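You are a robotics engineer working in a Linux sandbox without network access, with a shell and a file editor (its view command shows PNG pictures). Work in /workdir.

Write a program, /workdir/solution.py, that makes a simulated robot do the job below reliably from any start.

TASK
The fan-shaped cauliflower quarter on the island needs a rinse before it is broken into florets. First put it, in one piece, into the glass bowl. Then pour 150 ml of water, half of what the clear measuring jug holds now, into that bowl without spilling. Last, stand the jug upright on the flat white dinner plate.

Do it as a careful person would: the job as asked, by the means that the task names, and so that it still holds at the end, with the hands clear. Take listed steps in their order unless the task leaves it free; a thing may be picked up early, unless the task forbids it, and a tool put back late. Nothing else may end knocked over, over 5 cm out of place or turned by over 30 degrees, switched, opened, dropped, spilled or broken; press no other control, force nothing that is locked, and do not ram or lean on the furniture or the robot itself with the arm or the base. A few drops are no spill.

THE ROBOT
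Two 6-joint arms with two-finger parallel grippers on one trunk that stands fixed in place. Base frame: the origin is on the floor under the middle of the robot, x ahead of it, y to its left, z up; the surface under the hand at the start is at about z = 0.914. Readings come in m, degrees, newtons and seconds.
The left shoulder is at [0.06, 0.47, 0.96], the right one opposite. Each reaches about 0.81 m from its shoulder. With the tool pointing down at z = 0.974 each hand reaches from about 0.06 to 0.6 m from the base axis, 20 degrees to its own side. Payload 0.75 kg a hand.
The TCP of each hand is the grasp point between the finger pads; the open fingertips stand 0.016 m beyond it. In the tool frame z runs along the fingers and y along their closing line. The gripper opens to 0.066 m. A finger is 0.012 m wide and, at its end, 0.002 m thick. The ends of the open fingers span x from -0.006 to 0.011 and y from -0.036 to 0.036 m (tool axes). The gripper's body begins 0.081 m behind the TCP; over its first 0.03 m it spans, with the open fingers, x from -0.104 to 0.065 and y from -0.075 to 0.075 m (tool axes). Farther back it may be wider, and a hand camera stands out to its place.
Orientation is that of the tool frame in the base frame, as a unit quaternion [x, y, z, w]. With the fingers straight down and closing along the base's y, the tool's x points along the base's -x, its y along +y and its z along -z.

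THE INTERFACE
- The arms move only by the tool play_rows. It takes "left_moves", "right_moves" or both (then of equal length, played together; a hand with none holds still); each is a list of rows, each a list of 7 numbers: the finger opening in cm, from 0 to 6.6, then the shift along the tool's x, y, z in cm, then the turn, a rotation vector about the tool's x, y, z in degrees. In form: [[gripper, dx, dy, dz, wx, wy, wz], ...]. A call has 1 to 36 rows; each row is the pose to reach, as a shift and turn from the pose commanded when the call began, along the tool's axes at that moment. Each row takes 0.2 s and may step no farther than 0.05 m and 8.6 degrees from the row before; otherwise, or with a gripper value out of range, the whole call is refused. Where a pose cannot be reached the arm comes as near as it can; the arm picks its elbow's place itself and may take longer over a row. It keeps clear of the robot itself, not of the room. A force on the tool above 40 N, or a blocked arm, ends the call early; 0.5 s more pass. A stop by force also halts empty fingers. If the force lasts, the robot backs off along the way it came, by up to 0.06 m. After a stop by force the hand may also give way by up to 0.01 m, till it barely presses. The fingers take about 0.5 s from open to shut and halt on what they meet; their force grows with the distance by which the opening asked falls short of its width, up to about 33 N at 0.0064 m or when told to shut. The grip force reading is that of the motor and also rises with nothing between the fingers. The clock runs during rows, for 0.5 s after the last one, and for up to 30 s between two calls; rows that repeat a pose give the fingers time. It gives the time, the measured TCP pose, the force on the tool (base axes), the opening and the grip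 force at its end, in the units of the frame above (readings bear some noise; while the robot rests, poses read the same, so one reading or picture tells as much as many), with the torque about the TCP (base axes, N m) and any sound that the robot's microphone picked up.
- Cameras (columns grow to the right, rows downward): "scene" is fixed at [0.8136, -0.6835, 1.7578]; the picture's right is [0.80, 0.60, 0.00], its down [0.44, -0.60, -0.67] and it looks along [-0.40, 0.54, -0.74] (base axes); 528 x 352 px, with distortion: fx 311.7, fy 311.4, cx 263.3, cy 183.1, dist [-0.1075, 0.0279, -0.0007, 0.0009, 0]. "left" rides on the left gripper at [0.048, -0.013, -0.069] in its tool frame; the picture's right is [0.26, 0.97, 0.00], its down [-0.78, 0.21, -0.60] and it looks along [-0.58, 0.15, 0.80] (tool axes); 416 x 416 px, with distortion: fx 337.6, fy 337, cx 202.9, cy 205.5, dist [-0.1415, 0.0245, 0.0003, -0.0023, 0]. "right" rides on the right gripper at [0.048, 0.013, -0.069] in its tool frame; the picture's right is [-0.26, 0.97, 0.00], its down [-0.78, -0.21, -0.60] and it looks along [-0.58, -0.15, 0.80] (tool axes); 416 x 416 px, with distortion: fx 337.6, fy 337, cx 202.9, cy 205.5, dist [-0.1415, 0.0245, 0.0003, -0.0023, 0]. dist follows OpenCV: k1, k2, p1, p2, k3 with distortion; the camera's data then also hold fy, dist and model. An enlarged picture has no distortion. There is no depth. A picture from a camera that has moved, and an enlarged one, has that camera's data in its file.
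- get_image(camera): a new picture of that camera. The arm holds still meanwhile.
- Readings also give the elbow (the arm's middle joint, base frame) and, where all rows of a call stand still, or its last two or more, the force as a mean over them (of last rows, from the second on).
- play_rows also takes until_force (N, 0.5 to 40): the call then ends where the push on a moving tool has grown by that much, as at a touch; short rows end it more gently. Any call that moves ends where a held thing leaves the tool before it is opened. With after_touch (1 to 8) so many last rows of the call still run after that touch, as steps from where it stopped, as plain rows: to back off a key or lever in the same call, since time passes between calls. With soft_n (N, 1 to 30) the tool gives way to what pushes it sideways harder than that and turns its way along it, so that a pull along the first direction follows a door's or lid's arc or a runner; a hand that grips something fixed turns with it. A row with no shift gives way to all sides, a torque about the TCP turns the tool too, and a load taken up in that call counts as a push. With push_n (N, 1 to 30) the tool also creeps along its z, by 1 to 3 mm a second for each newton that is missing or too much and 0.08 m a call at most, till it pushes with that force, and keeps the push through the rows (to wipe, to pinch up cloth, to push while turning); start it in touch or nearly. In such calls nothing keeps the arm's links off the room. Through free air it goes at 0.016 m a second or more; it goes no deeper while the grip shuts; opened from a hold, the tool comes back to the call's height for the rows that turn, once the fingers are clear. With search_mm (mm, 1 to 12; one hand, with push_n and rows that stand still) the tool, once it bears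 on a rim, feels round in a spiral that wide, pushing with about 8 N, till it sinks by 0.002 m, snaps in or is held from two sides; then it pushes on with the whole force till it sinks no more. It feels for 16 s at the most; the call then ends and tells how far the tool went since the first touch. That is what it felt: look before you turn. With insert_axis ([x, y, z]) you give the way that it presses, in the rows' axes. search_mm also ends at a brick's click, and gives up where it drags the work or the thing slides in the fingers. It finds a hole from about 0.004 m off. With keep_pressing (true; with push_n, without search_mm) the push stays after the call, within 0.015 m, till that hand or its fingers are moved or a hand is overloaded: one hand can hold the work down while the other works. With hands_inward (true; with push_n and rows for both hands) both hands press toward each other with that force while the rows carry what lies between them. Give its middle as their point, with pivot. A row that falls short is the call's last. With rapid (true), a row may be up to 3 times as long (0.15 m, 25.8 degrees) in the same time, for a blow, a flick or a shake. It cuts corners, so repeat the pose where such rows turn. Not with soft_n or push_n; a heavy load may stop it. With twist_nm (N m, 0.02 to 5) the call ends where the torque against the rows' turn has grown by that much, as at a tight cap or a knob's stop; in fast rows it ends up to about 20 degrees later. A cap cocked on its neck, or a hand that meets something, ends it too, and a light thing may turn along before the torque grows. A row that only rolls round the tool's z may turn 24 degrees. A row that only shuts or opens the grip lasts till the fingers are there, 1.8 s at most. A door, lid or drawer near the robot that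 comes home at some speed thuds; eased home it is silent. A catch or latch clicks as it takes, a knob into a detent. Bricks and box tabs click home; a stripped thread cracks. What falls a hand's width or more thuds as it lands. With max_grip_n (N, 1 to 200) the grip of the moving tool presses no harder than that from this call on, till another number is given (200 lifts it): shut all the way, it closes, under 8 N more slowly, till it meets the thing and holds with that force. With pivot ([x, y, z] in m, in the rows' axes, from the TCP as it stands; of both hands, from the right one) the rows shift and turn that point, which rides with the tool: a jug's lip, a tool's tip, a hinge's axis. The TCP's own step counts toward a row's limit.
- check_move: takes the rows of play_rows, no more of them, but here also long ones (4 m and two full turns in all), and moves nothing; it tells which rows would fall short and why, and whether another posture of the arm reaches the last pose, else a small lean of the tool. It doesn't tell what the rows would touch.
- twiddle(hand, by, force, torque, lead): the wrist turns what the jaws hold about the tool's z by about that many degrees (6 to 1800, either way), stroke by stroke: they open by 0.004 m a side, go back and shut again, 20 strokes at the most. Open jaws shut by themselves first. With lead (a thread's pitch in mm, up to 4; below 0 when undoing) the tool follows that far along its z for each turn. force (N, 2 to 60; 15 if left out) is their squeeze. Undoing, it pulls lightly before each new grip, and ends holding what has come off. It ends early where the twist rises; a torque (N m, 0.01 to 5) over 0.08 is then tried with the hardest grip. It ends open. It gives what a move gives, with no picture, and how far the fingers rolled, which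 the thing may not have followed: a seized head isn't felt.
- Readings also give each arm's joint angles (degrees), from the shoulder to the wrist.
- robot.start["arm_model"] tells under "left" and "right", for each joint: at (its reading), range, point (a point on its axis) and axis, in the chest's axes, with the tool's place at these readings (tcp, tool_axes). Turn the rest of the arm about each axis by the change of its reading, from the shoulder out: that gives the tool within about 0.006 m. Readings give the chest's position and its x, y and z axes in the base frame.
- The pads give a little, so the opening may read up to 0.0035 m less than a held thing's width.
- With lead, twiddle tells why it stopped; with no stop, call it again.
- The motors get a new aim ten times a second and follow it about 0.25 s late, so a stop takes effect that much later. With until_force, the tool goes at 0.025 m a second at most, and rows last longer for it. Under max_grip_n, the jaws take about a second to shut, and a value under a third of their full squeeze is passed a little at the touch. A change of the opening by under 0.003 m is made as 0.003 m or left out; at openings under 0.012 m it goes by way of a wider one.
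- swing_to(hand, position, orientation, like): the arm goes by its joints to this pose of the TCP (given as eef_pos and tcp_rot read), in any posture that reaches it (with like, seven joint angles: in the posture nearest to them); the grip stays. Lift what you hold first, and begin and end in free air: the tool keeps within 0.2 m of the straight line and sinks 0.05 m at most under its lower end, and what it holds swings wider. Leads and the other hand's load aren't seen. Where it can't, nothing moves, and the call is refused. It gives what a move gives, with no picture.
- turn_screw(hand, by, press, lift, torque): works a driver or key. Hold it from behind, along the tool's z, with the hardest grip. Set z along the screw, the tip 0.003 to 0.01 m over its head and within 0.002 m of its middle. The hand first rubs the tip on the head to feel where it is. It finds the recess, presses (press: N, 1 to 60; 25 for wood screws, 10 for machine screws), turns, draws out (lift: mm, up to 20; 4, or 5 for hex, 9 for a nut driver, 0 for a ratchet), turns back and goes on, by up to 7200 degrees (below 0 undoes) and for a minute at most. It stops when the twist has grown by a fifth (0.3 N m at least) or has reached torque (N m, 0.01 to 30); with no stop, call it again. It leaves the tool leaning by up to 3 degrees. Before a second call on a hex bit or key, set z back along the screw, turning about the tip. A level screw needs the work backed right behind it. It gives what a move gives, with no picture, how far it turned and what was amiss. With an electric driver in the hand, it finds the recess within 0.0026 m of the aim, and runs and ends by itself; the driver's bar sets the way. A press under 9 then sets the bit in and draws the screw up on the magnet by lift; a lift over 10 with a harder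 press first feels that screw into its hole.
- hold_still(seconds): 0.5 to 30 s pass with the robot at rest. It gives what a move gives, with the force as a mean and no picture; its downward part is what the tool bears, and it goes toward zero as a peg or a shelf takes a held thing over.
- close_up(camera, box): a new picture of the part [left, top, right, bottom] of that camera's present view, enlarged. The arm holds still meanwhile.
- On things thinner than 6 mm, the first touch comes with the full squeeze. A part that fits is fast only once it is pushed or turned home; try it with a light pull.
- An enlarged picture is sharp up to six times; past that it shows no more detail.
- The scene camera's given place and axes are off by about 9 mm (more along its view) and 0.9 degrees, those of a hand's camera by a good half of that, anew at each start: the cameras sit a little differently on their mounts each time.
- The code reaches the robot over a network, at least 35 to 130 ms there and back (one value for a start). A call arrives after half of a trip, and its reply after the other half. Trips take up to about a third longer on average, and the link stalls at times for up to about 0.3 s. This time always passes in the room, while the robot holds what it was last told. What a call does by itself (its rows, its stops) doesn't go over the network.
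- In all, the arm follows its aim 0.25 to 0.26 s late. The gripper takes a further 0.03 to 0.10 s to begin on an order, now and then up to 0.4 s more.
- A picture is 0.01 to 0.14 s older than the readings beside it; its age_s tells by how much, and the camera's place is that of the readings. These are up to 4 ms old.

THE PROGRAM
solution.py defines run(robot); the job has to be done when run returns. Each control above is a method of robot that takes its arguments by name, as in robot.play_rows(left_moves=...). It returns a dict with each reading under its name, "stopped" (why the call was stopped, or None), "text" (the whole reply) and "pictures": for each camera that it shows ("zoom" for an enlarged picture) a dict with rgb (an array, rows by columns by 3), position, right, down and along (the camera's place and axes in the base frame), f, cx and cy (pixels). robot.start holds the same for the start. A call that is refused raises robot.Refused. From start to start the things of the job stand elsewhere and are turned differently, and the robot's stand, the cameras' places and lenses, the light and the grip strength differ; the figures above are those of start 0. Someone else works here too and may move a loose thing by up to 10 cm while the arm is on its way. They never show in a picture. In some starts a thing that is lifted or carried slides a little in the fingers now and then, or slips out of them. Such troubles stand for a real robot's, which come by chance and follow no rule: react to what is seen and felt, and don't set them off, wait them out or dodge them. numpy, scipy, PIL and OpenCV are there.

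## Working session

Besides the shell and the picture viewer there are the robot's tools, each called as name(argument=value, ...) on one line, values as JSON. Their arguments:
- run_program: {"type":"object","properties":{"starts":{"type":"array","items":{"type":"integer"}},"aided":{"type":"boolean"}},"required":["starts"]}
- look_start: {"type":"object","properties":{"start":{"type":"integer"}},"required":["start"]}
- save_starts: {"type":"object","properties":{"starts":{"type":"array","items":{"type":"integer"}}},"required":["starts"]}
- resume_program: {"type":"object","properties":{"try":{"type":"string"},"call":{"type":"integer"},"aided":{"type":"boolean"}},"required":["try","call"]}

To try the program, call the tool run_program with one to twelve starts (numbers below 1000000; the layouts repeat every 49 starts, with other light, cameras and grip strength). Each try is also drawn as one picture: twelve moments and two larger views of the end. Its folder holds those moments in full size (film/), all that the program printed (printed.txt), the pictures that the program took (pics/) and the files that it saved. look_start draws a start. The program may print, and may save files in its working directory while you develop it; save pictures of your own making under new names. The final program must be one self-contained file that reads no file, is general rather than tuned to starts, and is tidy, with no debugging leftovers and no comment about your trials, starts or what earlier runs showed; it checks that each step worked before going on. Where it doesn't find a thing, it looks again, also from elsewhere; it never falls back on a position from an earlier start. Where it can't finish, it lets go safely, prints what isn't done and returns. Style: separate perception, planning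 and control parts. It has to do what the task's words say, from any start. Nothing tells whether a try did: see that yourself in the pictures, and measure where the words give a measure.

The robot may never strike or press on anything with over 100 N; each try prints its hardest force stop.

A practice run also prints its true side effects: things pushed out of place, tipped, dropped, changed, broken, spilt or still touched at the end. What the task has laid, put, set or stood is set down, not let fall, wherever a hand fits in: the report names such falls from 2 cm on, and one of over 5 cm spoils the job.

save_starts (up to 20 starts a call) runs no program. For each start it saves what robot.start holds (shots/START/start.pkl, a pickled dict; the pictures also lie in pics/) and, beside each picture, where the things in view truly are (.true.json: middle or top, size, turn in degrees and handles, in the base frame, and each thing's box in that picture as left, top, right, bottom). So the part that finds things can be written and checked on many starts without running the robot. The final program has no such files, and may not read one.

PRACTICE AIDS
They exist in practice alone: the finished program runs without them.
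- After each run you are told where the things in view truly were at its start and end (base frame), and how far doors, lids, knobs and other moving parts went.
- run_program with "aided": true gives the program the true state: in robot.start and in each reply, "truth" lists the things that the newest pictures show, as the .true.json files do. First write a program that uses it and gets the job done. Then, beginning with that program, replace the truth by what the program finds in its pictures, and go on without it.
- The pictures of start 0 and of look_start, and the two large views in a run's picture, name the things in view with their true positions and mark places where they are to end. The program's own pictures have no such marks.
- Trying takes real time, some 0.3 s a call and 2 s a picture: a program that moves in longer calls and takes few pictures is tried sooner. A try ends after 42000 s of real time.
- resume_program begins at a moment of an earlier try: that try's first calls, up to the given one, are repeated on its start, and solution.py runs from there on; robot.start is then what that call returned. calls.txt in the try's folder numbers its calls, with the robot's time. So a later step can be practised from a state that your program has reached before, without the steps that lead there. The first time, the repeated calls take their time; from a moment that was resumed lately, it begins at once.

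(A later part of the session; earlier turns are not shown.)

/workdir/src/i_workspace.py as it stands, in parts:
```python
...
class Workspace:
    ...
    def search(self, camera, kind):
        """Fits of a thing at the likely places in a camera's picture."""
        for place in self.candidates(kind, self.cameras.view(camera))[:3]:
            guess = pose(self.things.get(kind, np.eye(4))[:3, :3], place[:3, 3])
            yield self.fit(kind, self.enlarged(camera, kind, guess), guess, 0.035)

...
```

```bash
cd /workdir; ls runs/056_start107 runs/056_start107/pics | head -80; head -c 1500 runs/056_start107/calls.txt; cat dev/lib.py; ls dev
```

```text
runs/056_start107:
calls.txt
film
film.png
pics
printed.txt
solution.py

runs/056_start107/pics:
000_left.json
000_left.png
000_right.json
000_right.png
000_scene.json
000_scene.png
001_scene.json
001_scene.png
002_zoom.json
002_zoom.png
003_scene.json
003_scene.png
004_zoom.json
004_zoom.png
005_scene.json
005_scene.png
006_zoom.json
006_zoom.png
007_scene.json
007_scene.png
008_zoom.json
008_zoom.png
009_scene.json
009_scene.png
010_zoom.json
010_zoom.png
011_zoom.json
011_zoom.png
012_zoom.json
012_zoom.png
016_left.json
016_left.png
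017_zoom.json
017_zoom.png
019_left.json
019_left.png
022_left.json
022_left.png
033_zoom.json
033_zoom.png
034_zoom.json
034_zoom.png
035_zoom.json
035_zoom.png
039_left.json
039_left.png
040_zoom.json
040_zoom.png
042_left.json
042_left.png
045_left.json
045_left.png
052_zoom.json
052_zoom.png
068_zoom.json
068_zoom.png
074_left.json
074_left.png
087_zoom.json
087_zoom.png
088_zoom.json
088_zoom.png
089_zoom.json
089_zoom.png
090_zoom.json
090_zoom.png
092_zoom.json
092_zoom.png
093_zoom.json
093_zoom.png
094_zoom.json
1 0.3 s get_image
2 0.8 s close_up
3 1.2 s get_image
4 1.7 s close_up
5 2.1 s get_image
6 6.2 s close_up
7 7.4 s get_image
8 8.0 s close_up
9 9.1 s get_image
10 9.5 s close_up
11 10.0 s close_up
12 10.2 s close_up
13 13.6 s swing_to
14 14.6 s play_rows
15 14.8 s get_image
16 15.4 s close_up
17 17.7 s play_rows
18 17.8 s get_image
19 19.9 s play_rows
20 20.0 s get_image
21 22.1 s play_rows
22 26.7 s play_rows
23 27.8 s play_rows
24 29.4 s play_rows
25 31.5 s play_rows
26 32.8 s play_rows
27 33.8 s play_rows
28 36.0 s swing_to
29 36.1 s close_up
30 36.5 s close_up
31 36.7 s close_up
32 40.1 s swing_to
33 41.1 s play_rows
34 41.3 s get_image
35 42.0 s close_up
36 44.6 s play_rows
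37 44.7 s get_image
38 46.9 s play_rows
39 47.0 s get_image
40 49.0 s play_rows
41 50.1 s play_rows
42 51.2 s play_rows
43 55.5 s play_rows
44 57.1 s play_rows
45 57.3 s close_up
46 59.9 s play_rows
47 67.8 s play_rows
48 72.2 s play_rows
49 73.3 s play_rows
50 81.2 s play_rows
51 89.0 s play_rows
52 93.9 s play_rows
53 95.0 s play_rows
54 96.0 s play_rows
55 97.7 s play_rows
56 97.8 s close_up
57 104.5 s play_rows
58 105.6 s play_rows
59 106.7 s play_rows
60 107.8 s play_rows
61 107.9 s get_image
62 109.6 s play_rows
63 110.7 s play_rows
64 112.1 s play_rows
65 113.2 s play_rows
66 114.2 s play_rows
67 115.3 s play_rows
68 117.6 s play_rows
69 120.0 s play_rows
70 121.1 s play_rows
71 122.7 s swing_to
72 122.9 s close_up
73 123.2 s close_up
74 123.4 s close_up
75 123.8 s close_up
76 124.2 s close_up
77import glob, json, pickle, sys
for f in sorted(glob.glob('/workdir/src/[a-y]*.py')): exec(compile(open(f).read(),f,'exec'))
np.set_printoptions(suppress=True,linewidth=170,precision=3)
def load(f):
    p=json.load(open(f[:-4]+'.json')); p={k:(np.array(v) if isinstance(v,list) else v) for k,v in p.items()}; p['rgb']=cv2.imread(f)[:,:,::-1].copy(); return p
def shot(s): return pickle.load(open(f'/workdir/shots/{s}/start.pkl','rb'))
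def truth(s): 
    T=json.load(open(f'/workdir/shots/{s%49}/pics/000_scene.true.json'))['things']
    return {k:t for t in T for k in('quarter','bowl','jug','plate') if k in t['name'] and 'white' not in t['name']}
def draw(view,shape,T,im=None,col=(0,0,255),k=1):
    if im is None: im=cv2.resize(view.rgb[:,:,::-1],None,fx=k,fy=k,interpolation=cv2.INTER_CUBIC)
    for c in outline_of(shape,view,T):
        for p in c.seen(view,T)[0]:
            u,v=np.round((p+.5)*k-.5).astype(int)
            if 0<=u<im.shape[1] and 0<=v<im.shape[0]: im[v:v+2,u:u+2]=col
    return im
def sheet(ims,cols,out='view/a.png',k=1):
    H=max(i.shape[0] for i in ims); W=max(i.shape[1] for i in ims); t=[]
    for i in ims:
        c=np.zeros((H,W,3),np.uint8); c[:i.shape[0],:i.shape[1]]=i; t.append(c)
    while len(t)%cols: t.append(t[0]*0)
    im=np.vstack([np.hstack(t[i:i+cols]) for i in range(0,len(t),cols)])
    cv2.imwrite(out,cv2.resize(im,None,fx=k,fy=k,interpolation=cv2.INTER_AREA))
def label(im,s): cv2.putText(im,str(s),(3,14),0,.5,(0,255,0),1); return im
def vload(f, hide=True):
    d=pickle.load(open(f,'rb')); rgb=cv2.imdecode(d['png'],1)
    v=View(dict(right=d['pose'][:3,0],down=d['pose'][:3,1],along=d['pose'][:3,2],position=d['pose'][:3,3],f=d['focal'][0],fy=d['focal'][1],cx=d['centre'][0],cy=d['centre'][1],dist=d['lens'],rgb=rgb),d['doubt'])
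    if hide: v.hidden=np.unpackbits(d['hidden'])[:v.hidden.size].reshape(v.hidden.shape).astype(bool)
    v.truth=d['truth']; v.extra=d.get('extra'); return v
def data(run):
    f=open(f'/workdir/runs/{run}/data.pkl','rb'); D=[]
    while 1:
        try: D.append(pickle.load(f))
        except EOFError: return D
def jac(arm,q):
    Ts=arm.tool_poses(np.vstack([q,q+np.eye(6)*.01]))
    return np.array([np.r_[(T-Ts[0])[:3,3],np.radians(rotvec(T@inverse(Ts[0])))] for T in Ts[1:]]).T/np.radians(.01)
base.py
bowlfit.py
d.py
dbg.py
e1.py
e2.py
e3.py
e4.py
e5.py
e6.py
e7.py
e8.py
e9.py
ed.py
faceA.png
faceB.png
faceT.png
fing.py
gsearch.py
gsearch2.py
holds.py
hull.npz
j.py
jugfit.pkl
jugfit.py
lev.pkl
lg.sh
lib.py
mk.sh
mk_dump.py
mk_res.py
mkd.sh
near.py
pick.py
planes.pkl
planes.py
q.py
qm.pkl
qm2.py
qmodel.py
rec.py
recon.pkl
recon.py
recon2.pkl
recon2.py
res.py
s.py
s2.py
s3.py
s4.py
s5.py
sheet.py
slide.py
sol051.py
sol056.py
src036
src047
src048
src049
src051
src056
surf.npz
t_first.py
t_held.py
t_lev.py
t_lev2.py
t_near.py
t_obs.py
t_own.py
t_p2.py
t_pitch.py
t_routes.py
t_routes2.py
t_yaw.py
t_yaw2.py
t_yaw3.py
t_yaw4.py
t_yaw5.py
t_yaw6.py
t_yaw7.py
tile.py
views.pkl
w.py
x1.py
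x10.py
x11.py
x12.py
x2.py
x3.py
x4.py
x5.py
x6.py
x7.py
x8.py
x9.py
yaw.pkl
yaw3.pkl
yaw4.pkl
```

```bash
cd /workdir; for s in 105 106 107 108 109 110 111 112 113 114 115 116; do echo -n "$s: "; awk '{c=$4; d=$2-p; p=$2; if(c=="hold_still") printf (d>3.9&&d<4.8&&last=="play_rows"?"POUR@%d ":"h "), $1; last=c}' runs/056_start$s/calls.txt; echo; done; cat runs/056_start107/pics/094_zoom.json; cat dev/t_held.py; cat dev/dbg.py | head -120
```

```text
105: h h POUR@154 h h POUR@171 h h POUR@187 h h POUR@202 h h POUR@216 h h 
106: h h POUR@216 h h POUR@231 h h 
107: h h POUR@167 h h h h h h 
108: h h POUR@184 h h POUR@201 h h POUR@218 h h 
109: h h h h h 
110: h h POUR@176 h h POUR@193 h h 
111: h h POUR@136 h h POUR@150 h h 
112: h h POUR@172 h h POUR@191 h h 
113: h h POUR@166 h h h h POUR@236 h h POUR@249 h h POUR@265 h h POUR@280 h h POUR@294 h h 
114: h h POUR@201 h h POUR@217 h h POUR@232 h h 
115: h h POUR@159 h h POUR@176 h h 
116: h h POUR@170 h h POUR@184 h h POUR@198 h h 
{"position": [1.0351, 0.3765, 1.7728], "right": [-0.4493, 0.8934, 0.0], "down": [0.6164, 0.31, -0.7238], "along": [-0.6466, -0.3252, -0.69], "f": 1285.8, "cx": 494.1, "cy": 64.8, "age_s": 0.064}exec(open('dev/lib.py').read())
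import re,time,os
from multiprocessing import Pool
def cases(pat):
    for r in sorted(glob.glob(pat)):
        log=open(r+'/log.txt').read().split('\n'); ev=[]
        for i,l in enumerate(log):
            m=re.match(r'\[(\d+)\]\s+level (\w+) (\S+) (\S+) (\d+) ml',l)
            if m: ev.append(('held',m[2],float(m[3]),float(m[4]),int(m[5])))
            elif re.match(r'\[\d+\] tilt \.\.\.',l): ev.append(('tilt',))
            elif (m:=re.match(r'\[\d+\]\s+water (\d+) goal',l)) and 'fit' in log[i-1]: ev.append(('table',log[i-1].split()[2],int(m[1])))
        yield r[5:],ev
def get(r,t):
    v=vload(f'runs/{r}/v{t}.pkl'); f=pickle.load(open(sorted(glob.glob(f'runs/{r}/f{t}_*.pkl'))[-1],'rb')); v.pose=f[3]; v.doubt=(0.,.3)
    return v,f
def work(a):
    f=pickle.load(open(sorted(glob.glob(f'runs/{a[0]}/f{a[1]}_*.pkl'))[-1],'rb'))
    if f[0]!='held':
        v=vload(f'runs/{a[0]}/v{a[1]}.pkl'); return a,(sight_water(v,f[2][1],70,360),0,f[1],f[2])
    v,f=get(*a); t0=time.process_time(); s=sight_held_jug(v,f[1],*f[4]); return a,(s,time.process_time()-t0,f[1],f[2])
if __name__=='__main__':
    C=[c for p in sys.argv[2:] for c in cases(f'runs/{p}*')]
    jobs=[(r,e[1]) for r,ev in C for k,e in enumerate(ev) if e[0]=='held' or e[0]=='table' and (k==0 or ev[k-1][0]!='table' or k==len(ev)-1 or ev[k+1][0]!='table')]
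    with Pool(2) as p: R=dict(p.map(work,jobs))
    pickle.dump({k:(tuple(v[0]),)+v[1:] for k,v in R.items()},open(f'/tmp/held_{sys.argv[1]}.pkl','wb'))
    for r,ev in C:
        o=[]
        for e in ev:
            if e[0]=='tilt': o.append('/')
            elif e[0]=='table':
                if (r,e[1]) in R: o.append(f't{R[r,e[1]][0].volume:.0f}')
            else:
                s=R[r,e[1]][0]; ch=abs(s.volume-e[4])>6 or abs(s.score-e[2])>.035
                o.append(f"{'' if e[1][-1]=='s' else 'o'}{s.volume:.0f}"+(f"({s.score:.2f},{s.water_score:.2f})" if min(s.score,s.water_score-.1)<.6 else ''))
        print(r[-2:],*o)
    print('time',np.mean([v[1] for v in R.values()]))


# ======== debug hooks (dev only) ========
import time as _time, traceback as _tb, pickle as _pk
_S = {'n': 0, 'truth': None, 'space': None, 'k': 0}
_log = open('log.txt', 'w')
def L(*a, show=False):
    s = ' '.join(str(x) for x in a); _log.write(f"[{_S['n']}] {s}\n"); _log.flush()
    if show: print(f"[{_S['n']}]", s)
def mm(v): return (np.asarray(v) * 1000).round().astype(int).tolist()
def tr(name):
    for t in _S['truth'] or []:
        if name in t['name']: return (t['centre'], t['yaw'], t['tilt'], t['foot_top_z'][0])
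def desc(T): return f"{T[:3,3].round(3).tolist()} yaw {yaw_of(T):.0f} tilt {tilt_of(T):.1f}"
def _wrap(cls, name):
    def deco(f):
        old = getattr(cls, name)
        setattr(cls, name, lambda self, *a, **k: f(old, self, *a, **k))
    return deco
@_wrap(Link, 'call')
def _(old, self, control, **a):
    r = old(self, control, **a); _S['n'] += 1
    if r.get('truth'): _S['truth'] = r['truth']
    if 'out of reach' in r.get('text',''): L('SHORT', re.search('out of reach.*', r['text'])[0][45:], show=True)
    if r.get('stopped'): L('STOP', r['stopped'][:200]); 'force' in r['stopped'] or print(_S['n'], r['stopped'][11:60])
    return r
@_wrap(Cameras, 'view')
def _(old, self, camera, *a):
    v = old(self, camera, *a); v.tag = f"{_S['n']:03d}{camera[0]}"
    _pk.dump(dict(pose=v.pose, focal=v.focal, centre=v.centre, lens=v.lens, doubt=v.doubt, png=cv2.imencode('.png', v.rgb)[1], hidden=np.packbits(v.hidden), truth=_S['truth'], extra={k: (h.pose, h.width, h.joints) for k, h in self.hands.items()}), open(f'v{v.tag}.pkl', 'wb'))
    return v
def _dump(view, shape, T, score):
    if not hasattr(view, 'im') or view.im.shape != view.rgb.shape:
        view.im = view.rgb[:, :, ::-1].copy(); view.im[view.hidden, 0] = 120; view.row = 0
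    for c in outline_of(shape, view, T):
        for u, v in np.round(c.seen(view, T)[0]).astype(int):
            if 0 <= u < view.im.shape[1] and 0 <= v < view.im.shape[0]: view.im[v:v + 2, u:u + 2] = (0, 0, 255)
    view.row += 1; cv2.putText(view.im, f'{score:.2f}', (3, 14 + 14 * view.row), 0, .45, (0, 255, 0), 1)
    cv2.imwrite(f'o{view.tag}.jpg', view.im)
_depth = [0]
def _fitter(name, shape_of):
    old = globals()[name]
    def f(view, *a, **k):
        _depth[0] += 1
        try: r = old(view, *a, **k)
        finally: _depth[0] -= 1
        if not _depth[0] and hasattr(view, 'tag'):
            g = a[0] if name == 'fit_quarter' else a[1]; g = g[0] if isinstance(g, list) else g
            shape = shape_of(a); _dump(view, shape, r[1], r[0]); L('  fit', view.tag, getattr(shape, '__qualname__', '').split('.')[0], f'{r[0]:.2f}', desc(r[1]), 'd', mm((r[1] - g)[:3, 3]), rotvec(r[1] @ inverse(g)).round(1).tolist())
            _pk.dump((name, g, r), open(f'f{view.tag}_{view.row}.pkl', 'wb'))
        return r
    globals()[name] = f
for _n in ('fit_near', 'fit_around', 'fit_jug', 'nudge'): _fitter(_n, lambda a: a[0])
_fitter('fit_quarter', lambda a: Quarter.outline)
_shj = sight_held_jug
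def sight_held_jug(view, g, *a):
    _depth[0] += 1
    try: r = _shj(view, g, *a)
    finally: _depth[0] -= 1
    _dump(view, Jug.with_shore(Jug.level(r.volume)), r.pose, r.score); _pk.dump(('held', g, (r.score, r.pose), view.pose, a), open(f'f{view.tag}_{view.row}.pkl', 'wb')); L('  level', view.tag, f'{r.score:.2f} {r.water_score:.2f} {r.volume:.0f} ml'); return r
@_wrap(Water, 'note')
def _(old, self, left, held=False):
    old(self, left, held); L(f"  water {left:.0f} out {self.out:.0f}"); _S.setdefault('ml', []).append(('' if _S['space'].holder else 't') + f'{left:.0f}')
_pl = paleness
def paleness(*a):
    r = _pl(*a); L('  pale', round(r, 2)); return r
def _step(cls, name, show=False):
    @_wrap(cls, name)
    def _(old, self, *a, **k):
        L(name, '...'); _S['space'] = self if isinstance(self, Workspace) else self.space
        if name != 'let_go': _S['trace'] = {'prop_up': 'quarter', 'set_down': 'jug'}.get(name)
        try: r = old(self, *a, **k)
        except Setback as e: L(name, 'SETBACK', str(e)[:120], show=False); raise
        sp = self if isinstance(self, Workspace) else self.space; h = sp.holder or getattr(self, 'hand', None)
        L(name, 'ok', f"t={sp.link.readings['time']:.0f}", '' if h is None else f"w={h.width} g={h.reading('grip_force')} err={mm((h.pose - h.goal)[:3, 3])} F={np.linalg.norm(h.reading('contact_force')):.0f} q={h.joints.round().tolist()}", r if isinstance(r, (float, bool, np.bool_)) else '', tr('quarter' if cls is QuarterJob else 'jug'), show=show)
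        return r
for _n in ('step', 'done', 'prop_up', 'pinch', 'bring_over_bowl', 'lower', 'move_into_bowl', 'recover'): _step(QuarterJob, _n)
for _n in ('step', 'done', 'take', 'turn', 'lift', 'carry', 'close_in', 'tilt', 'set_down', 'let_go', 'recover', 'take_back', 'land'): _step(JugJob, _n)
_step(Workspace, 'survey')
@_wrap(JugJob, 'plan')
def _(old, self, *a):
    c = old(self, *a); L('plan', c.grip.arm.side, 'handle' if c.grip.carries else 'rim', c.side, desc(c.path[-1]), 'h', round(c.path[1][2, 3] - TABLE, 2)); return c
@_wrap(Water, 'next_tilt')
def _(old, self):
    r = old(self); L(f'left {self.left:.0f} out {self.out:.0f} next {r:.1f}'); return r
@_wrap(Link, 'call')
def _(old, self, control, **a):
    r = old(self, control, **a)
    if control == 'hold_still' and a['seconds'] > 3: L('  still', tr('jug'))
    elif control == 'play_rows' and _S.get('trace'):
        h = _S['space'].hands['left' if 'left_moves' in a else 'right']; L('   >', tr(_S['trace']), 'err', mm((h.pose - h.goal)[:3, 3]))
    return r
@_wrap(QuarterJob, 'choose_hand')
def _(old, self, Q, m):
    r = old(self, Q, m); L('choose', m.__name__, r[0].side, round(gap(r[1], getattr(m, 'STRAIGHT', r[1]))[1])); return r
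@_wrap(JugJob, 'adjust')
def _(old, self, seen, point, limit):
    sp = self.space; exp = self.hand.pose @ inverse(self.held); s0 = sp.cameras.scene_shift.copy(); r = old(self, seen, point, limit); J = self.hand.pose @ inverse(self.held); ref = Bowl if np.any(point) else Plate
    e = ''
    if _S['truth']:
        t, b = tr('jug'), tr('bowl' if ref is Bowl else 'plate')
        e = f"err {mm(apply(J, (.012, 0, .072)) - sp.things[ref][:3, 3] * (1, 1, 0) - t[0] + np.multiply(b[0], (1, 1, 0)))} z seen/fk {mm([apply(T, (.012, 0, .072))[2] - t[0][2] for T in (seen.pose, exp)])} yaw {wrap(yaw_of(seen.pose) - t[1]):.0f} tilt {tilt_of(seen.pose):.1f}/{t[2]}"
    L('  REL', f"{seen.score:.2f} slid {(self.slid+self.misread*(ref is Bowl))*1000:.0f} {e} chg {rotvec(inverse(exp) @ seen.pose).round(1).tolist()} shift {mm(sp.cameras.scene_shift - s0)[:2]} w {self.hand.width}")
    return r
@_wrap(JugJob, 'shut_at')
def _(old, self, tool, *a):
    r = old(self, tool, *a); L('  width', r, 'at', mm(self.hand.pose[:3, 3]), tr('jug')); return r
_data = open('data.pkl', 'wb')
@_wrap(Hand, 'check')
def _(old, self, reply):
    _pk.dump(dict(n=_S['n'], side=self.side, aim=self.aim, goal=self.goal, pose=self.pose, q=self.joints, f=self.reading('contact_force'), m=self.reading('wrist_torque'), w=self.width, g=self.reading('grip_force'), held=_S['space'].holder is self, stop=reply['stopped'], text=reply['text'], trail=self.trail, truth=_S['truth']), _data); _data.flush()
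    return old(self, reply)
_run = run
def run(robot):
    _S['truth'] = robot.start.get('truth')
    try: _run(robot); _end()
    except Exception: L(_tb.format_exc()); L(_tb.format_exc().strip().split('\n')[-1][:150], show=True)
def _end():
    sp = _S['space']; sp.locate(Jug); sp.gauge(); print('ml', *_S.get('ml', []), f'out {sp.water.out:.0f}')
@_wrap(JugJob, 'inspect')
```

```bash
cd /workdir; cat src/e_find.py | sed -n 60,174p; sed -n '/^class Jug/,$p' src/d_shapes.py
```

```text
def fit_quarter(view, guess, reach):
    """Like fit_around, for a quarter in either resting pose; it looks alike in both, so the guessed one is favoured."""
    fits = [fit_around(view, Quarter.outline, spins(Quarter.resting(pose(turn, guess[:3, 3])), range(0, 360, 15)),
                       reach, lean=1.0) for turn in (np.eye(3), Quarter.PROPPED)]
    return max(fits, key=lambda fit: fit[0] + 0.08 * (Quarter.propped(fit[1]) == Quarter.propped(guess)))


def prominence(view, T):
    """How clearly the handle and the spout of a jug at T stand out from the clutter beside them."""
    def of(curves):
        profiles = np.array([view.edge_profiles(*curve.seen(view, T), LINE, 8) for curve in curves])
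        on, beside = (part.max(axis=2).min(axis=0).mean() for part in (profiles[..., 6:11], profiles[..., 12:]))
        return on - 0.5 * beside

    return of(Jug.handle(apply(inverse(T), view.eye))) + 0.3 * of([Jug.SPOUT])


def fit_jug(view, shape, guess, reach):
    """Like fit_around, for a jug that may be turned any way; in doubt, the guessed way is favoured."""
    fit = fit_around(view, shape, spins(guess, range(0, 360, 30)), reach)
    ways = spins(fit[1], range(0, 360, 2))
    scores = np.array([prominence(view, T) for T in ways])
    peaks = np.where(scores >= ndimage.maximum_filter1d(scores, 11, mode="wrap"), scores, -np.inf)
    fits = [fit_near(view, shape, ways[i], 3, spin=3) for i in np.argsort(-peaks)[:4]]
    score, T = max(fits + [fit], key=lambda f: f[0] + 0.2 * prominence(view, f[1]) + 0.03 * (gap(f[1], guess)[1] < 10))
    return score * np.interp(prominence(view, T), (0.5, 0.75), (0.85, 1)), T


def under_water(T, surface, eye):
    """The pose at which a thing seems to be below a level water surface with this point in it."""
    sine = np.hypot(*unit(eye - surface)[:2])
    scale = np.sqrt((1 - sine ** 2) / (1.333 ** 2 - sine ** 2))
    return pose(np.diag([1, 1, scale]), Z * surface[2] * (1 - scale)) @ T


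Sighting = collections.namedtuple("Sighting", "score pose water_score volume eye")
UNSEEN = Sighting(0.0, None, 0.0, None, None)


def legibility(view, T):
    """How far (0.5 to 1) a level read of the jug at T may be trusted: its base has to show, and from the side."""
    base = np.vstack([curve.seen(view, T)[0] for curve in outline_of(Jug.bottom, view, T)])
    return min(np.interp(view.shows(base).mean(), (0.2, 0.5), (0.5, 1)),
               np.interp(elevation(view.eye - T[:3, 3]), (66, 74), (1, 0.5)))


def sight_water(view, T, least, most, **freedom):
    """A Sighting of the jug near T, about upright, and of the millilitres in it."""
    placed, spread = latitude(view, T, **freedom)

    def surface(J, level):
        return pose((inverse(upright_turn(J)) @ J)[:3, :3], apply(J, Z * level))

    levels = np.arange(Jug.level(least), Jug.level(most), 0.0007)
    level = max(levels, key=lambda h: agreement(view, Jug.shore(h), surface(T, h), slack=2))
    parts = [(Jug.outline, placed),
             (Jug.shore(level), lambda x: surface(placed(x), level + x[-1])),
             (Jug.far_floor, lambda x: under_water(placed(x), apply(placed(x), Z * (level + x[-1])), view.eye))]
    x = settle(view, parts, spread + [0.004], 4)
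    jug, shore, floor = (agreement(view, shape, at(x)) for shape, at in parts)
    volume = Jug.volume(level + x[-1])
    water = (0.75 * shore + 0.25 * floor) * legibility(view, placed(x)) * (least < volume < most)
    return Sighting(jug, placed(x), water, volume, view.eye)


def sight_held_jug(view, guess, least, most):
    """A Sighting of the jug near the guess, from which it may lean away in the fingers.

    It is first sought with water in it, as the shore may pass for the base.
    """
    freedom = dict(rise=0.025, lean=6.0, spin=6.0)

    def sighting(start, width):
        return sight_water(view, fit_near(view, Jug.outline, start, width, **freedom)[1], least, most, **freedom)

    def quality(seen):
        return seen.score + 0.5 * seen.water_score

    best = max((sighting(fit_around(view, Jug.with_shore(Jug.level(volume)), [guess], 0.045, **freedom)[1], 4)
                for volume in np.arange(most - 60, least + 20, -55)), key=quality)
    base = pose(guess[:3, :3], best.pose[:3, 3])
    leans = [(0, 0, 0)] + list(6 * heading(np.arange(0, 360, 60)))
    return max([best] + [sighting(base @ pose(rotation(lean)), 6) for lean in leans], key=quality)


def table_outline(view, feet):
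    """The corners of the table's top: the wood around the feet of the things that stand on it."""
    cell = 0.01
    axes = [np.arange(low - 0.3, high + 0.3, cell) for low, high in zip(feet.min(axis=0), feet.max(axis=0))]
    grid = np.stack(np.broadcast_arrays(axes[0][:, None], axes[1], TABLE), -1)
    pixels = view.project(grid)
    colour = view.sample(pixels)
    among = np.zeros(grid.shape[:2], np.uint8)
    cv2.fillConvexPoly(among, cv2.convexHull(((feet - grid[0, 0, :2]) / cell)[:, ::-1].astype(np.int32)), 1)
    warmth = colour[..., 0] - colour[..., 2]
    bare = (among > 0) & (warmth > np.median(warmth[among > 0]) - 0.1)
    off = colour - np.median(colour[bare & (colour[..., 1] >= np.median(colour[bare][:, 1]))], axis=0)
    wood = (np.abs(off.mean(axis=2)) < 0.2) & (np.ptp(off, axis=2) < 0.2) & view.shows(pixels)
    labels = ndimage.label(ndimage.binary_opening(wood, iterations=2))[0]
    top = np.isin(labels, labels[among > 0]) & (labels > 0)
    return cv2.convexHull(np.vstack([grid[top][:, :2], feet]).astype(np.float32))


def paleness(view, centre, radius):
    """The share of a level disc that shows cauliflower white instead of wood or glass."""
    points = np.vstack([centre + heading(np.arange(0, 360, 15.0)) * r for r in np.linspace(0.2, 1, 5) * radius])
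    pixels = view.project(points)
    colour = view.sample(pixels[None])[0]
    wood = np.median(view.sample(view.project(centre + heading(np.arange(0, 360, 5.0)) * 0.13)[None])[0], axis=0)
    shown = view.shows(pixels)
    return np.sum(((colour - wood) @ PALE > 0.15) & shown) / max(shown.sum(), 0.5 * len(points))


class Jug(Thing):
    """The measuring jug about the middle of its base, with x towards the handle."""

    FOOT, TOP, HEIGHT = 0.0517, 0.060, 0.1434
    LIP = np.array([-0.0723, 0, HEIGHT])
    HANDLE = 0.0965
    FLOOR, BORE, FLARE = 0.0024, 0.049, 0.042
    SOLID = (0.053, 0.065, 0.145)
    SIZE = 0.1
    RIM = Curve.ring(TOP + 0.0123 * np.exp(-((np.arange(72) * 5 - 180) / 16) ** 2), HEIGHT, LINE)
    SPOUT = RIM.part(RIM.outward[:, 0] < -0.93)
    BAR = Curve.through([(TOP, 0, 0.1286)]
                        + [(0.0794 + 0.018 * np.sin(a), 0, 0.1104 + 0.018 * np.cos(a))
                           for a in np.radians(np.arange(0, 91, 15))]
                        + [(0.0946, 0, 0.031)], np.zeros(3), LINE, 0.004)
    BALLS = np.array([(*(heading(a) * r + Z * z), 0.01) for a in range(0, 360, 30)
                      for r, z in ((0.042, 0.01), (0.044, 0.04), (0.046, 0.07), (0.05, 0.134))]
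                     + [(0.095, 0, 0.04, 0.01), (0.095, 0, 0.08, 0.01), (-0.062, 0, 0.134, 0.01)])

    @classmethod
    def resting(cls, T):
        return standing(T[:3, 3], yaw_of(T))

    @classmethod
    def search(cls, place, level):
        rim = Curve.ring(cls.TOP, cls.HEIGHT, LINE, 48)
        return [standing(place)], lambda eye: [rim] + cls.walls(eye) + cls.water(eye, level)

    @classmethod
    def bottom(cls, eye):
        """The near edges of the base and of the floor inside; the far ones are bent by the water."""
        rings = Curve.ring(cls.FOOT, 0.001, LINE), Curve.ring(cls.BORE, cls.FLOOR, LINE)
        return [ring.part(ring.outward @ unit(eye * (1, 1, 0)) > least) for ring, least in zip(rings, (0, 0.35))]

    @classmethod
    def walls(cls, eye):
        slope = (cls.TOP - cls.FOOT) / cls.HEIGHT
        aside = np.degrees(np.arccos(np.clip((cls.FOOT + slope * eye[2]) / np.hypot(*eye[:2]), -1, 1)))
        return cls.bottom(eye) + [Curve.through([heading(bearing(eye) + s * aside) * (cls.FOOT + slope * z) + Z * z
                                                 for z in (0, 0.115)], Z * 0.05, LINE, 0.005) for s in (-1, 1)]

    @classmethod
    def handle(cls, eye):
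        return cls.BAR.tube(eye, Y, 0.0112, 0.005)

    @classmethod
    def outline(cls, eye):
        return [cls.RIM] + cls.walls(eye) + cls.handle(eye)

    @classmethod
    def water(cls, eye, level):
        """The darker band that the water's side shows: its upper edge and its near lower edge."""
        top = Curve.ring(cls.BORE + cls.FLARE * (level - cls.FLOOR), level, DARK)
        near = top.outward @ unit(eye * (1, 1, 0))
        return [top.part(np.abs(near) > 0.35, Z), Curve.ring(cls.BORE, cls.FLOOR, DARK).part(near > 0.35, -Z)]

    @classmethod
    def shore(cls, level, middle=0.0):
        """The outline of the line, with its middle this high, where water of this depth meets the near and far wall."""
        ring = Curve.ring(cls.BORE + cls.FLARE * (level - cls.FLOOR), middle, LINE)
        return lambda eye: [ring.part(np.abs(ring.outward @ unit(eye * (1, 1, 0))) > 0.35)]

    @classmethod
    def far_floor(cls, eye):
        """The floor's far edge, which shows through the water's surface."""
        ring = Curve.ring(cls.BORE - 0.0012, cls.FLOOR, LINE, 120)
        return [ring.part(ring.outward @ unit(eye * (1, 1, 0)) < -0.6)]

    @classmethod
    def with_shore(cls, level):
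        shore = cls.shore(level, level)
        return lambda eye: cls.outline(eye) + shore(eye)

    @classmethod
    def filled(cls, level):
        return lambda eye: cls.outline(eye) + cls.water(eye, level)

    @classmethod
    def volume(cls, level):
        """The millilitres in the upright jug at this height of the water's surface."""
        depth = level - cls.FLOOR
        return float(np.pi * (cls.BORE + cls.FLARE * depth / 2) ** 2 * depth * 1e6)

    @classmethod
    def level(cls, volume):
        levels = np.linspace(cls.FLOOR, cls.HEIGHT, 50)
        return float(np.interp(volume, [cls.volume(h) for h in levels], levels))
```

```bash
cd /workdir; cat > dev/t_dose.py <<'E'
import glob,re,sys
for r in sorted(sum([glob.glob(f'runs/{p}_*') for p in sys.argv[1:]],[])):
    o=[]
    try: log=open(r+'/log.txt').read().split('\n')
    except FileNotFoundError: continue
    for l in log:
        if m:=re.match(r'\[\d+\]\s+water (\d+)',l): o.append(m[1])
        elif m:=re.search(r'next (\d+\.\d)',l): o.append(f'/{m[1]}/')
        elif m:=re.search(r'REL \S+ (?:slid (\S+))?.*chg \[(\S+), (\S+), (\S+)\].* w (\S+)',l): o.append(f'(s{m[1]} y{m[3]} w{float(m[5])*1000:.1f})')
        elif re.match(r'\[\d+\] take ok',l): o.append('TAKE')
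        elif m:=re.search(r'plan (left|right) handle (\S+)',l):
            if m[2]!='None': o.append(m[1][0])
    print(r[5:],*o)
E
python dev/t_dose.py 051 049 048; sed -n '/^def pouring/,/^class/p;/^class Grip/,/^class JugRoutes/p' src/g_plan.py
```

```text
048_start61 303 304 TAKE 299 297 TAKE 294 297 r r TAKE r 293 291 r r TAKE r 290 291 r r TAKE r 262 (s1 y0.7 w10.0) /65.3/ 204 (s-7 y0.0 w9.6) /67.8/ 176 (s-7 y-0.1 w9.6) /69.2/ 158 (s-9 y-0.2 w9.6) /69.9/ 146 (s-8 y0.0 w9.6) (s-10 y-0.3 w9.6) 140
048_start62 303 305 TAKE 305 307 l l TAKE l 303 (s-6 y-2.4 w10.1) /64.6/ 252 (s-4 y2.4 w9.9) /68.5/ 179 (s-6 y2.0 w9.7) /69.6/ 157 (s-4 y3.2 w9.7) TAKE (s4 y0.6 w9.7) 143
048_start64 305 308 TAKE 306 304 l l TAKE l 317 (s-0 y-0.4 w10.1) /64.5/ 224 (s1 y0.6 w9.7) /67.3/ 181 (s1 y0.7 w9.7) /68.3/ 171 (s6 y0.5 w9.4) /69.1/ 168 (s37 y-3.6 w8.6) 124 122 TAKE (s2 y-0.7 w9.7) 122
048_start65 298 297 TAKE 300 301 r TAKE 298 297 l l TAKE l 309 (s-0 y1.0 w9.9) /65.1/ 220 (s4 y0.1 w9.9) /68.0/ 183 (s2 y0.2 w9.5) /69.4/ 153 (s1 y0.3 w9.5) TAKE (s2 y0.6 w9.5) 152
048_start66 294 292 TAKE 288 287 l l TAKE l 290 290 TAKE 285 284 l l TAKE l 315 (s-7 y-2.3 w9.6) /65.6/ 203 (s-10 y1.2 w9.6) /68.2/ 168 (s-13 y0.8 w9.6) /69.4/ 152 (s-13 y0.9 w9.6) /70.0/ 144 (s-13 y1.2 w9.6) TAKE (s25 y-0.7 w9.6) 148
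048_start67 300 301 TAKE 298 297 TAKE 297 298 l l TAKE l 307 (s-12 y-1.7 w9.9) /65.1/ 231 (s-15 y1.0 w9.7) /68.4/ 176 (s-15 y0.7 w9.5) /69.7/ 160 (s-15 y0.7 w9.5) /70.3/ 142 (s-16 y0.8 w9.5) TAKE (s-9 y3.0 w9.7) 139
048_start68 304 307 TAKE 302 298 l l TAKE l 301 (s-9 y-4.1 w10.6) /64.8/ 257 (s-9 y1.3 w9.9) /69.0/ 211 (s-15 y1.9 w9.8) /71.4/ 179 (s-17 y3.0 w9.8) /72.6/ 151 (s-21 y3.8 w9.6) TAKE (s-3 y0.1 w9.8) 160
048_start70 296 294 TAKE 289 288 TAKE 293 294 l l TAKE l 307 (s-12 y-4.9 w10.6) /65.3/ 262 (s-16 y1.5 w10.1) /70.0/ 193 (s-12 y3.2 w9.9) /72.1/ 166 (s-11 y3.7 w9.9) /73.0/ 154 (s-11 y3.6 w9.9) /73.6/ 140 (s-13 y3.5 w9.7) TAKE (s9 y-1.7 w9.4) 146
048_start71 297 296 TAKE 301 304 l l TAKE l 303 (s-12 y-1.8 w10.0) /64.9/ 253 (s-14 y1.2 w9.7) /68.9/ 173 (s-16 y1.6 w9.7) /69.9/ 166 (s-15 y1.9 w9.7) /70.6/ 142 (s-15 y1.8 w9.5) TAKE (s-2 y-0.2 w9.7) 151
048_start75 301 301 TAKE 301 301 l l TAKE l 315 (s-3 y0.1 w9.6) /64.9/ 223 (s-6 y-0.2 w9.5) /67.8/ 176 (s-6 y-0.1 w9.5) /68.9/ 153 (s-8 y0.0 w9.5) TAKE (s0 y2.0 w9.5) 153
048_start76 303 303 TAKE 303 303 TAKE 303 302 l l TAKE l 287 (s4 y-1.7 w9.9) /64.7/ 191 (s5 y0.6 w9.6) /66.3/ 173 (s4 y1.0 w9.6) /67.2/ 159 (s7 y0.9 w9.6) TAKE
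048_start77 307 310 TAKE 312 313 r r TAKE 310 309 r r TAKE 310 308 r r TAKE r 308 308 r r TAKE 311 313 r r TAKE r 312 (s-14 y-2.2 w11.1) /64.3/ 297 (s-18 y2.9 w10.0) /69.8/ 194 (s-18 y0.9 w9.7) /71.2/ 166 (s-7 y-0.3 w10.0) (s2 y1.8 w10.0) 170
049_start78 296 293 l l 301 302 r 302 302 r TAKE r 301 (s27 y-4.5 w8.2)
049_start79 305 308 TAKE 311 311 TAKE 310 309 l l TAKE l 301 (s2 y-6.2 w10.9) /64.7/ 285 (s3 y2.6 w10.6) /70.3/ 203 (s6 y5.4 w9.9) /72.4/ 171 (s17 y5.5 w9.6) /73.1/ 154 (s16 y4.5 w9.6) TAKE (s4 y1.4 w9.6) 167
049_start80 307 307 TAKE 307 306 TAKE 307 307 l l TAKE l 312 (s-1 y1.3 w9.7) /64.8/ 235 (s3 y0.8 w9.7) /68.4/ 178 (s4 y0.8 w9.5) /69.4/ 159 (s9 y-0.0 w9.5) TAKE (s1 y-0.4 w9.7) 154
049_start82 294 292 TAKE 293 293 l l TAKE l 308 (s-5 y-5.9 w11.2) /65.7/ 282 (s-4 y1.6 w10.1) /71.9/ 169 (s-0 y-0.2 w9.0) /73.1/
049_start83 303 306 TAKE 307 308 TAKE 307 307 TAKE 309 310 l l TAKE l 298 (s-2 y1.3 w9.9) /64.8/ 214 (s1 y-0.4 w9.7) /67.4/ 160 (s2 y-0.2 w9.7) TAKE (s0 y1.0 w9.5) 154
049_start84 301 301 TAKE 298 298 TAKE 298 299 l l TAKE l 308 (s32 y0.0 w9.9) 300 298 TAKE 299 299 l l TAKE l 302 (s-4 y0.2 w9.7) /65.3/ 227 (s2 y0.5 w9.7) /68.9/ 169 (s7 y0.5 w9.4) /69.9/ 141 (s18 y-1.1 w9.7) TAKE (s15 y0.5 w9.7) 145
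049_start85 304 304 l l TAKE l 307 (s17 y-0.9 w9.9) /65.0/ 207 (s15 y1.1 w9.5) /67.4/ 180 (s15 y1.6 w9.5) /68.7/ 166 (s16 y1.8 w9.5) /69.3/ 155 (s16 y2.1 w9.5) TAKE (s28 y2.4 w9.5) 153
049_start86 300 301 TAKE 303 303 l l TAKE l 312 (s-10 y-7.0 w11.8) /65.1/ 302 (s-13 y4.3 w10.5) /71.7/ 234 (s-14 y6.1 w10.2) /75.4/ 172 (s-16 y6.5 w9.6) /76.4/ 173 (s-15 y5.0 w9.6) /77.4/ 180 (s1 y0.4 w9.3) /78.7/ 127 (s-7 y6.0 w9.3) TAKE (s18 y-4.9 w9.9) 79
049_start87 296 295 TAKE 298 300 TAKE 303 304 l l TAKE l 297 (s-0 y-3.1 w10.5) /65.3/ 249 (s2 y2.0 w10.0) /69.9/ 180 (s1 y3.1 w9.7) /71.4/ 152 (s2 y3.2 w9.7) TAKE (s0 y-0.5 w9.7) 148
049_start88 307 308 TAKE 308 308 l l TAKE l 300 (s-5 y-0.1 w9.9) /64.7/ 235 (s-6 y0.2 w9.9) /68.2/ 174 (s-6 y1.3 w9.7) /69.0/ 156 (s-5 y0.5 w9.7) TAKE (s0 y2.5 w9.7) 157
049_start89 305 303 TAKE 299 297 l l TAKE l 309 (s6 y-0.9 w11.7) /65.0/ 246 (s-4 y0.1 w9.9) /69.2/ 182 (s-7 y1.1 w9.8) /70.6/ 156 (s-8 y1.0 w9.8) TAKE (s1 y-1.4 w9.6) 140
049_start91 307 306 TAKE 304 305 TAKE 303 302 l l TAKE l 301 (s-7 y1.0 w9.8) /65.0/ 236 (s-10 y0.8 w9.8) /68.7/ 180 (s-10 y0.8 w9.5) /69.9/ 154 (s-1 y1.1 w9.5) TAKE (s4 y0.7 w9.5) 154
051_start100 306 306 TAKE 310 311 TAKE 309 309 l l TAKE l 297 (s-3 y-1.5 w9.7) /65.8/ 201 (s-1 y-0.0 w9.5) /67.9/ 166 (s7 y0.3 w9.7) TAKE (s2 y3.0 w9.7) 154
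051_start101 302 302 r r TAKE r 297 (s-4 y0.0 w9.6) /66.2/ 177 (s-5 y0.5 w9.6) /67.5/ 157 (s-6 y0.4 w9.6) (s0 y-0.4 w9.6) 161
051_start102 307 307 r r TAKE r 307 (s3 y-0.1 w9.7) /65.9/ 196 (s10 y-0.2 w9.6) /67.9/ 162 (s16 y-0.9 w9.5) (s48 y-0.1 w9.6) 162
051_start103 306 306 TAKE 302 302 r r TAKE r 311 (s-6 y0.4 w9.8) /65.9/ 212 (s-11 y0.6 w9.5) /68.8/ 170 (s-10 y0.7 w9.5) /69.6/ 162 (s-8 y0.2 w9.5) (s8 y1.1 w9.5) 158
051_start104 306 307 TAKE 317 317 l l TAKE l 311 (s-7 y-5.8 w10.4) /65.6/ 204 (s-14 y-0.3 w9.6) /67.8/ 169 (s-14 y-0.1 w9.6) /68.3/ 157 (s-14 y-0.4 w9.6) TAKE (s4 y-2.6 w10.0) 151
051_start92 303 304 TAKE 303 303 TAKE 306 307 l l TAKE l 311 (s-2 y-1.2 w9.6) /66.1/ 199 (s-2 y0.8 w9.6) /68.3/ 160 (s-0 y1.0 w9.2) TAKE (s0 y-0.3 w9.2) 150
051_start93 303 303 TAKE 299 299 l l TAKE l 299 (s-9 y0.8 w9.6) /66.3/ 209 (s-11 y0.2 w9.6) /69.4/ 156 (s-12 y0.1 w9.6) TAKE TAKE TAKE (s0 y2.0 w9.6) 152
051_start94 300 299 TAKE 299 299 TAKE 302 302 TAKE 302 301 l l TAKE l 316 (s-7 y-5.3 w9.5) /66.2/ 184 (s-6 y-1.9 w9.5) /68.0/ 163 (s-8 y-1.8 w9.5) /68.6/ 157 (s-7 y-1.9 w9.5) TAKE (s0 y-0.1 w9.5) 137
051_start95 302 303 TAKE 300 300 l l TAKE l 302 (s-6 y1.1 w9.5) /66.2/ 239 (s-5 y0.3 w9.5) /70.7/ 169 (s-5 y0.3 w9.5) /71.6/ 143 (s-4 y0.5 w9.5) TAKE (s0 y0.8 w9.5) 140
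051_start97 302 302 TAKE 305 306 TAKE 305 305 l l TAKE l 302 (s-4 y-2.6 w9.9) /66.0/ 215 (s0 y0.9 w9.7) /69.0/ 186 (s9 y1.6 w9.5) /70.6/ 150 (s18 y1.9 w9.7) TAKE (s0 y-0.3 w9.5) 137
051_start98 305 306 TAKE 305 306 l l TAKE l 327 (s-3 y-9.7 w10.4) /65.9/ 185 (s1 y-4.8 w8.8) 153 147 TAKE TAKE TAKE (s0 y-3.9 w9.2) 152
051_start99 307 307 TAKE 305 304 TAKE 305 304 l l TAKE l 301 (s-4 y-1.6 w9.7) /66.0/ 225 (s6 y2.5 w9.5) /69.6/ 166 (s-1 y1.1 w9.4) /70.3/ 150 119 TAKE TAKE (s12 y-1.8 w9.7) 165
class Grip:
    """A way for one arm to hold the jug: by the handle to carry it, or by the rim to turn it where it stands."""

    # Low on the handle's straight bar: a jug that slides keeps its lean until the fingers come to the bend.
    ON_HANDLE = np.array([Jug.HANDLE, 0, 0.066])
    ROOM_TO_SLIDE = 0.025
    PITCH, DEPTH, SPLAY = 30, -0.004, 5
    # Under the jug's weight, hand and jug hang lower than the readings say.
    DROOP = shifted(turned(np.eye(4), -4 * Y, ON_HANDLE), -0.002 * Z)
    # Tilted, the jug loads the fingers less: of a further sag, at most so many degrees stay.
    SAG_WHEN_TILTED = 2.5

    def __init__(self, arm, tool, carries):
        self.arm, self.tool, self.carries = arm, tool, carries
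        self.opening = 0.033 if carries else 0.05
        self.price = 1.0 if carries else 1.3

    @classmethod
    def every(cls, arms):
        for arm, side in itertools.product(arms, (90, -90)):
            on_handle = aimed(side + cls.SPLAY * np.sign(side), cls.PITCH, cls.ON_HANDLE)
            yield cls(arm, on_handle @ pose(place=(-FINGER_MIDDLE, 0, cls.DEPTH)), True)
            for at in (-135, -105, -75, -45, 45, 75, 105, 135):
                yield cls(arm, aimed(at + side, 45, heading(at) * 0.059 + Z * 0.137), False)

    def cost(self, jugs, things, now=None):
        """The cost of moving the held jug along these poses, and the posture to begin in."""
        cost, posture = tool_cost(self.arm, [J @ self.tool for J in jugs], things, now, True)
        if np.isfinite(cost):
            cost += penalty(clearance(placed_balls(jugs, Jug.BALLS), things), 0.0, 0.03)
        return cost, posture

    def away(self, tool, distance):
        """The tool drawn back from its hold: level from the handle, along its fingers from the rim."""
        return shifted(tool, -distance * unit(tool[:3, 2] * (1, 1, not self.carries)))

    def cost_at_rest(self, J, things):
        """The cost of taking or leaving the jug where it stands at J."""
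        tool = J @ self.tool
        path = [self.away(tool, 0.075), self.away(tool, 0.035), tool, shifted(tool, Z * 0.05 * self.carries)]
        return tool_cost(self.arm, path, things, None, True)[0]

    def cost_to_pour(self, jugs, things, table, eye, now=None):
        """Like cost; the wrist should stay well bent, and the jug hang over the table where the eye sees its side."""
        cost, posture = self.cost(jugs, things, now)
        if np.isfinite(cost):
            tools, water = [J @ self.tool for J in jugs], apply(jugs[0], Z * 0.03)
            sight = np.insert(water + np.outer(np.linspace(0, 0.5, 15), unit(eye - water)), 3, 0, axis=1)
            cost += (penalty(np.abs(self.arm.way(tools, posture)[:, 4]).min(), 8, 35)
                     + np.interp(within(table, jugs[0]), (0, 0.055), (1.6, 0))
                     + np.interp(elevation(eye - water), (60, 72), (0, 2))
                     + min(penalty(separation(sight, self.arm.balls(tools[:1])), -0.02, 0.06), 1.4))
        return cost


class Feeling:
    """Behind their pads the fingers are hollow, so how far they shut on the handle tells when they reach too far."""

    ON_PADS, OPENING = 0.00915, 0.018
    # Any deeper, the gripper's body would push the jug.
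    DEPTHS = (0.004, 0.01)

    @classmethod
    def too_deep(cls, width):
        """How far fingers that shut to this width in a probe reach beyond the best hold."""
        return np.interp(width, (0.0044, 0.0055, 0.0066, 0.0085, cls.ON_PADS, 0.0096),
                         (0.023, 0.019, 0.014, 0.0095, 0.006, 0.005))


def pouring(arm, bowl, side, tilts):
def pouring(arm, bowl, side, tilts):
    """The jug's poses at these tilts, pouring from a bearing of the bowl: upright it hangs beside the rim.
    """The jug's poses at these tilts, pouring from a bearing of the bowl: upright it hangs beside the rim.


    An arm that has far to reach pours into the nearer half of the bowl.
    An arm that has far to reach pours into the nearer half of the bowl.
    """
    """
    towards_arm, across = (arm.shoulder - bowl[:3, 3]) * (1, 1, 0), heading(side + 90)
    towards_arm, across = (arm.shoulder - bowl[:3, 3]) * (1, 1, 0), heading(side + 90)
    nearer = np.interp(np.linalg.norm(towards_arm), (0.57, 0.65), (0, 0.03))
    nearer = np.interp(np.linalg.norm(towards_arm), (0.57, 0.65), (0, 0.03))
    target = bowl[:3, 3] + across * (across @ unit(towards_arm)) * nearer
    target = bowl[:3, 3] + across * (across @ unit(towards_arm)) * nearer
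    poses = []
    poses = []
    for tilt in tilts:
    for tilt in tilts:
        out, height = (np.interp(tilt, (0, 50, 60), values) for values in ((0.14, 0.035, 0.03), (0.195, 0.175, 0.16)))
        out, height = (np.interp(tilt, (0, 50, 60), values) for values in ((0.14, 0.035, 0.03), (0.195, 0.175, 0.16)))
        R = rotation(Z * side) @ rotation(-Y * tilt)
        R = rotation(Z * side) @ rotation(-Y * tilt)
        poses.append(pose(R, target + heading(side) * out + Z * height - R @ Jug.LIP))
        poses.append(pose(R, target + heading(side) * out + Z * height - R @ Jug.LIP))
    return poses
    return poses




def carrying(start, end, height, long_way):
def carrying(start, end, height, long_way):
    """The jug's poses from start to end, upright, with its base at least this high between them."""
    """The jug's poses from start to end, upright, with its base at least this high between them."""
    spin = wrap(yaw_of(end) - yaw_of(start))
    spin = wrap(yaw_of(end) - yaw_of(start))
    spin -= 360 * np.sign(spin) * long_way
    spin -= 360 * np.sign(spin) * long_way
    shares = np.linspace(0, 1, 2 + int(max(abs(spin) / 8, level_distance(start[:3, 3], end[:3, 3]) / 0.03)))
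    shares = np.linspace(0, 1, 2 + int(max(abs(spin) / 8, level_distance(start[:3, 3], end[:3, 3]) / 0.03)))
    return ([start] + [standing(start[:3, 3] + (end - start)[:3, 3] * s, yaw_of(start) + spin * s, TABLE + height)
    return ([start] + [standing(start[:3, 3] + (end - start)[:3, 3] * s, yaw_of(start) + spin * s, TABLE + height)
                       for s in shares] + [end])
                       for s in shares] + [end])




class Carry:
class Carry:
    """One hold on the jug: the grip, the jug's path, and the bowl's side if the path leads to the pour."""

    def __init__(self, grip, path, posture, side):
        self.grip, self.path, self.posture, self.side = grip, path, posture, side


class JugRoutes:
```

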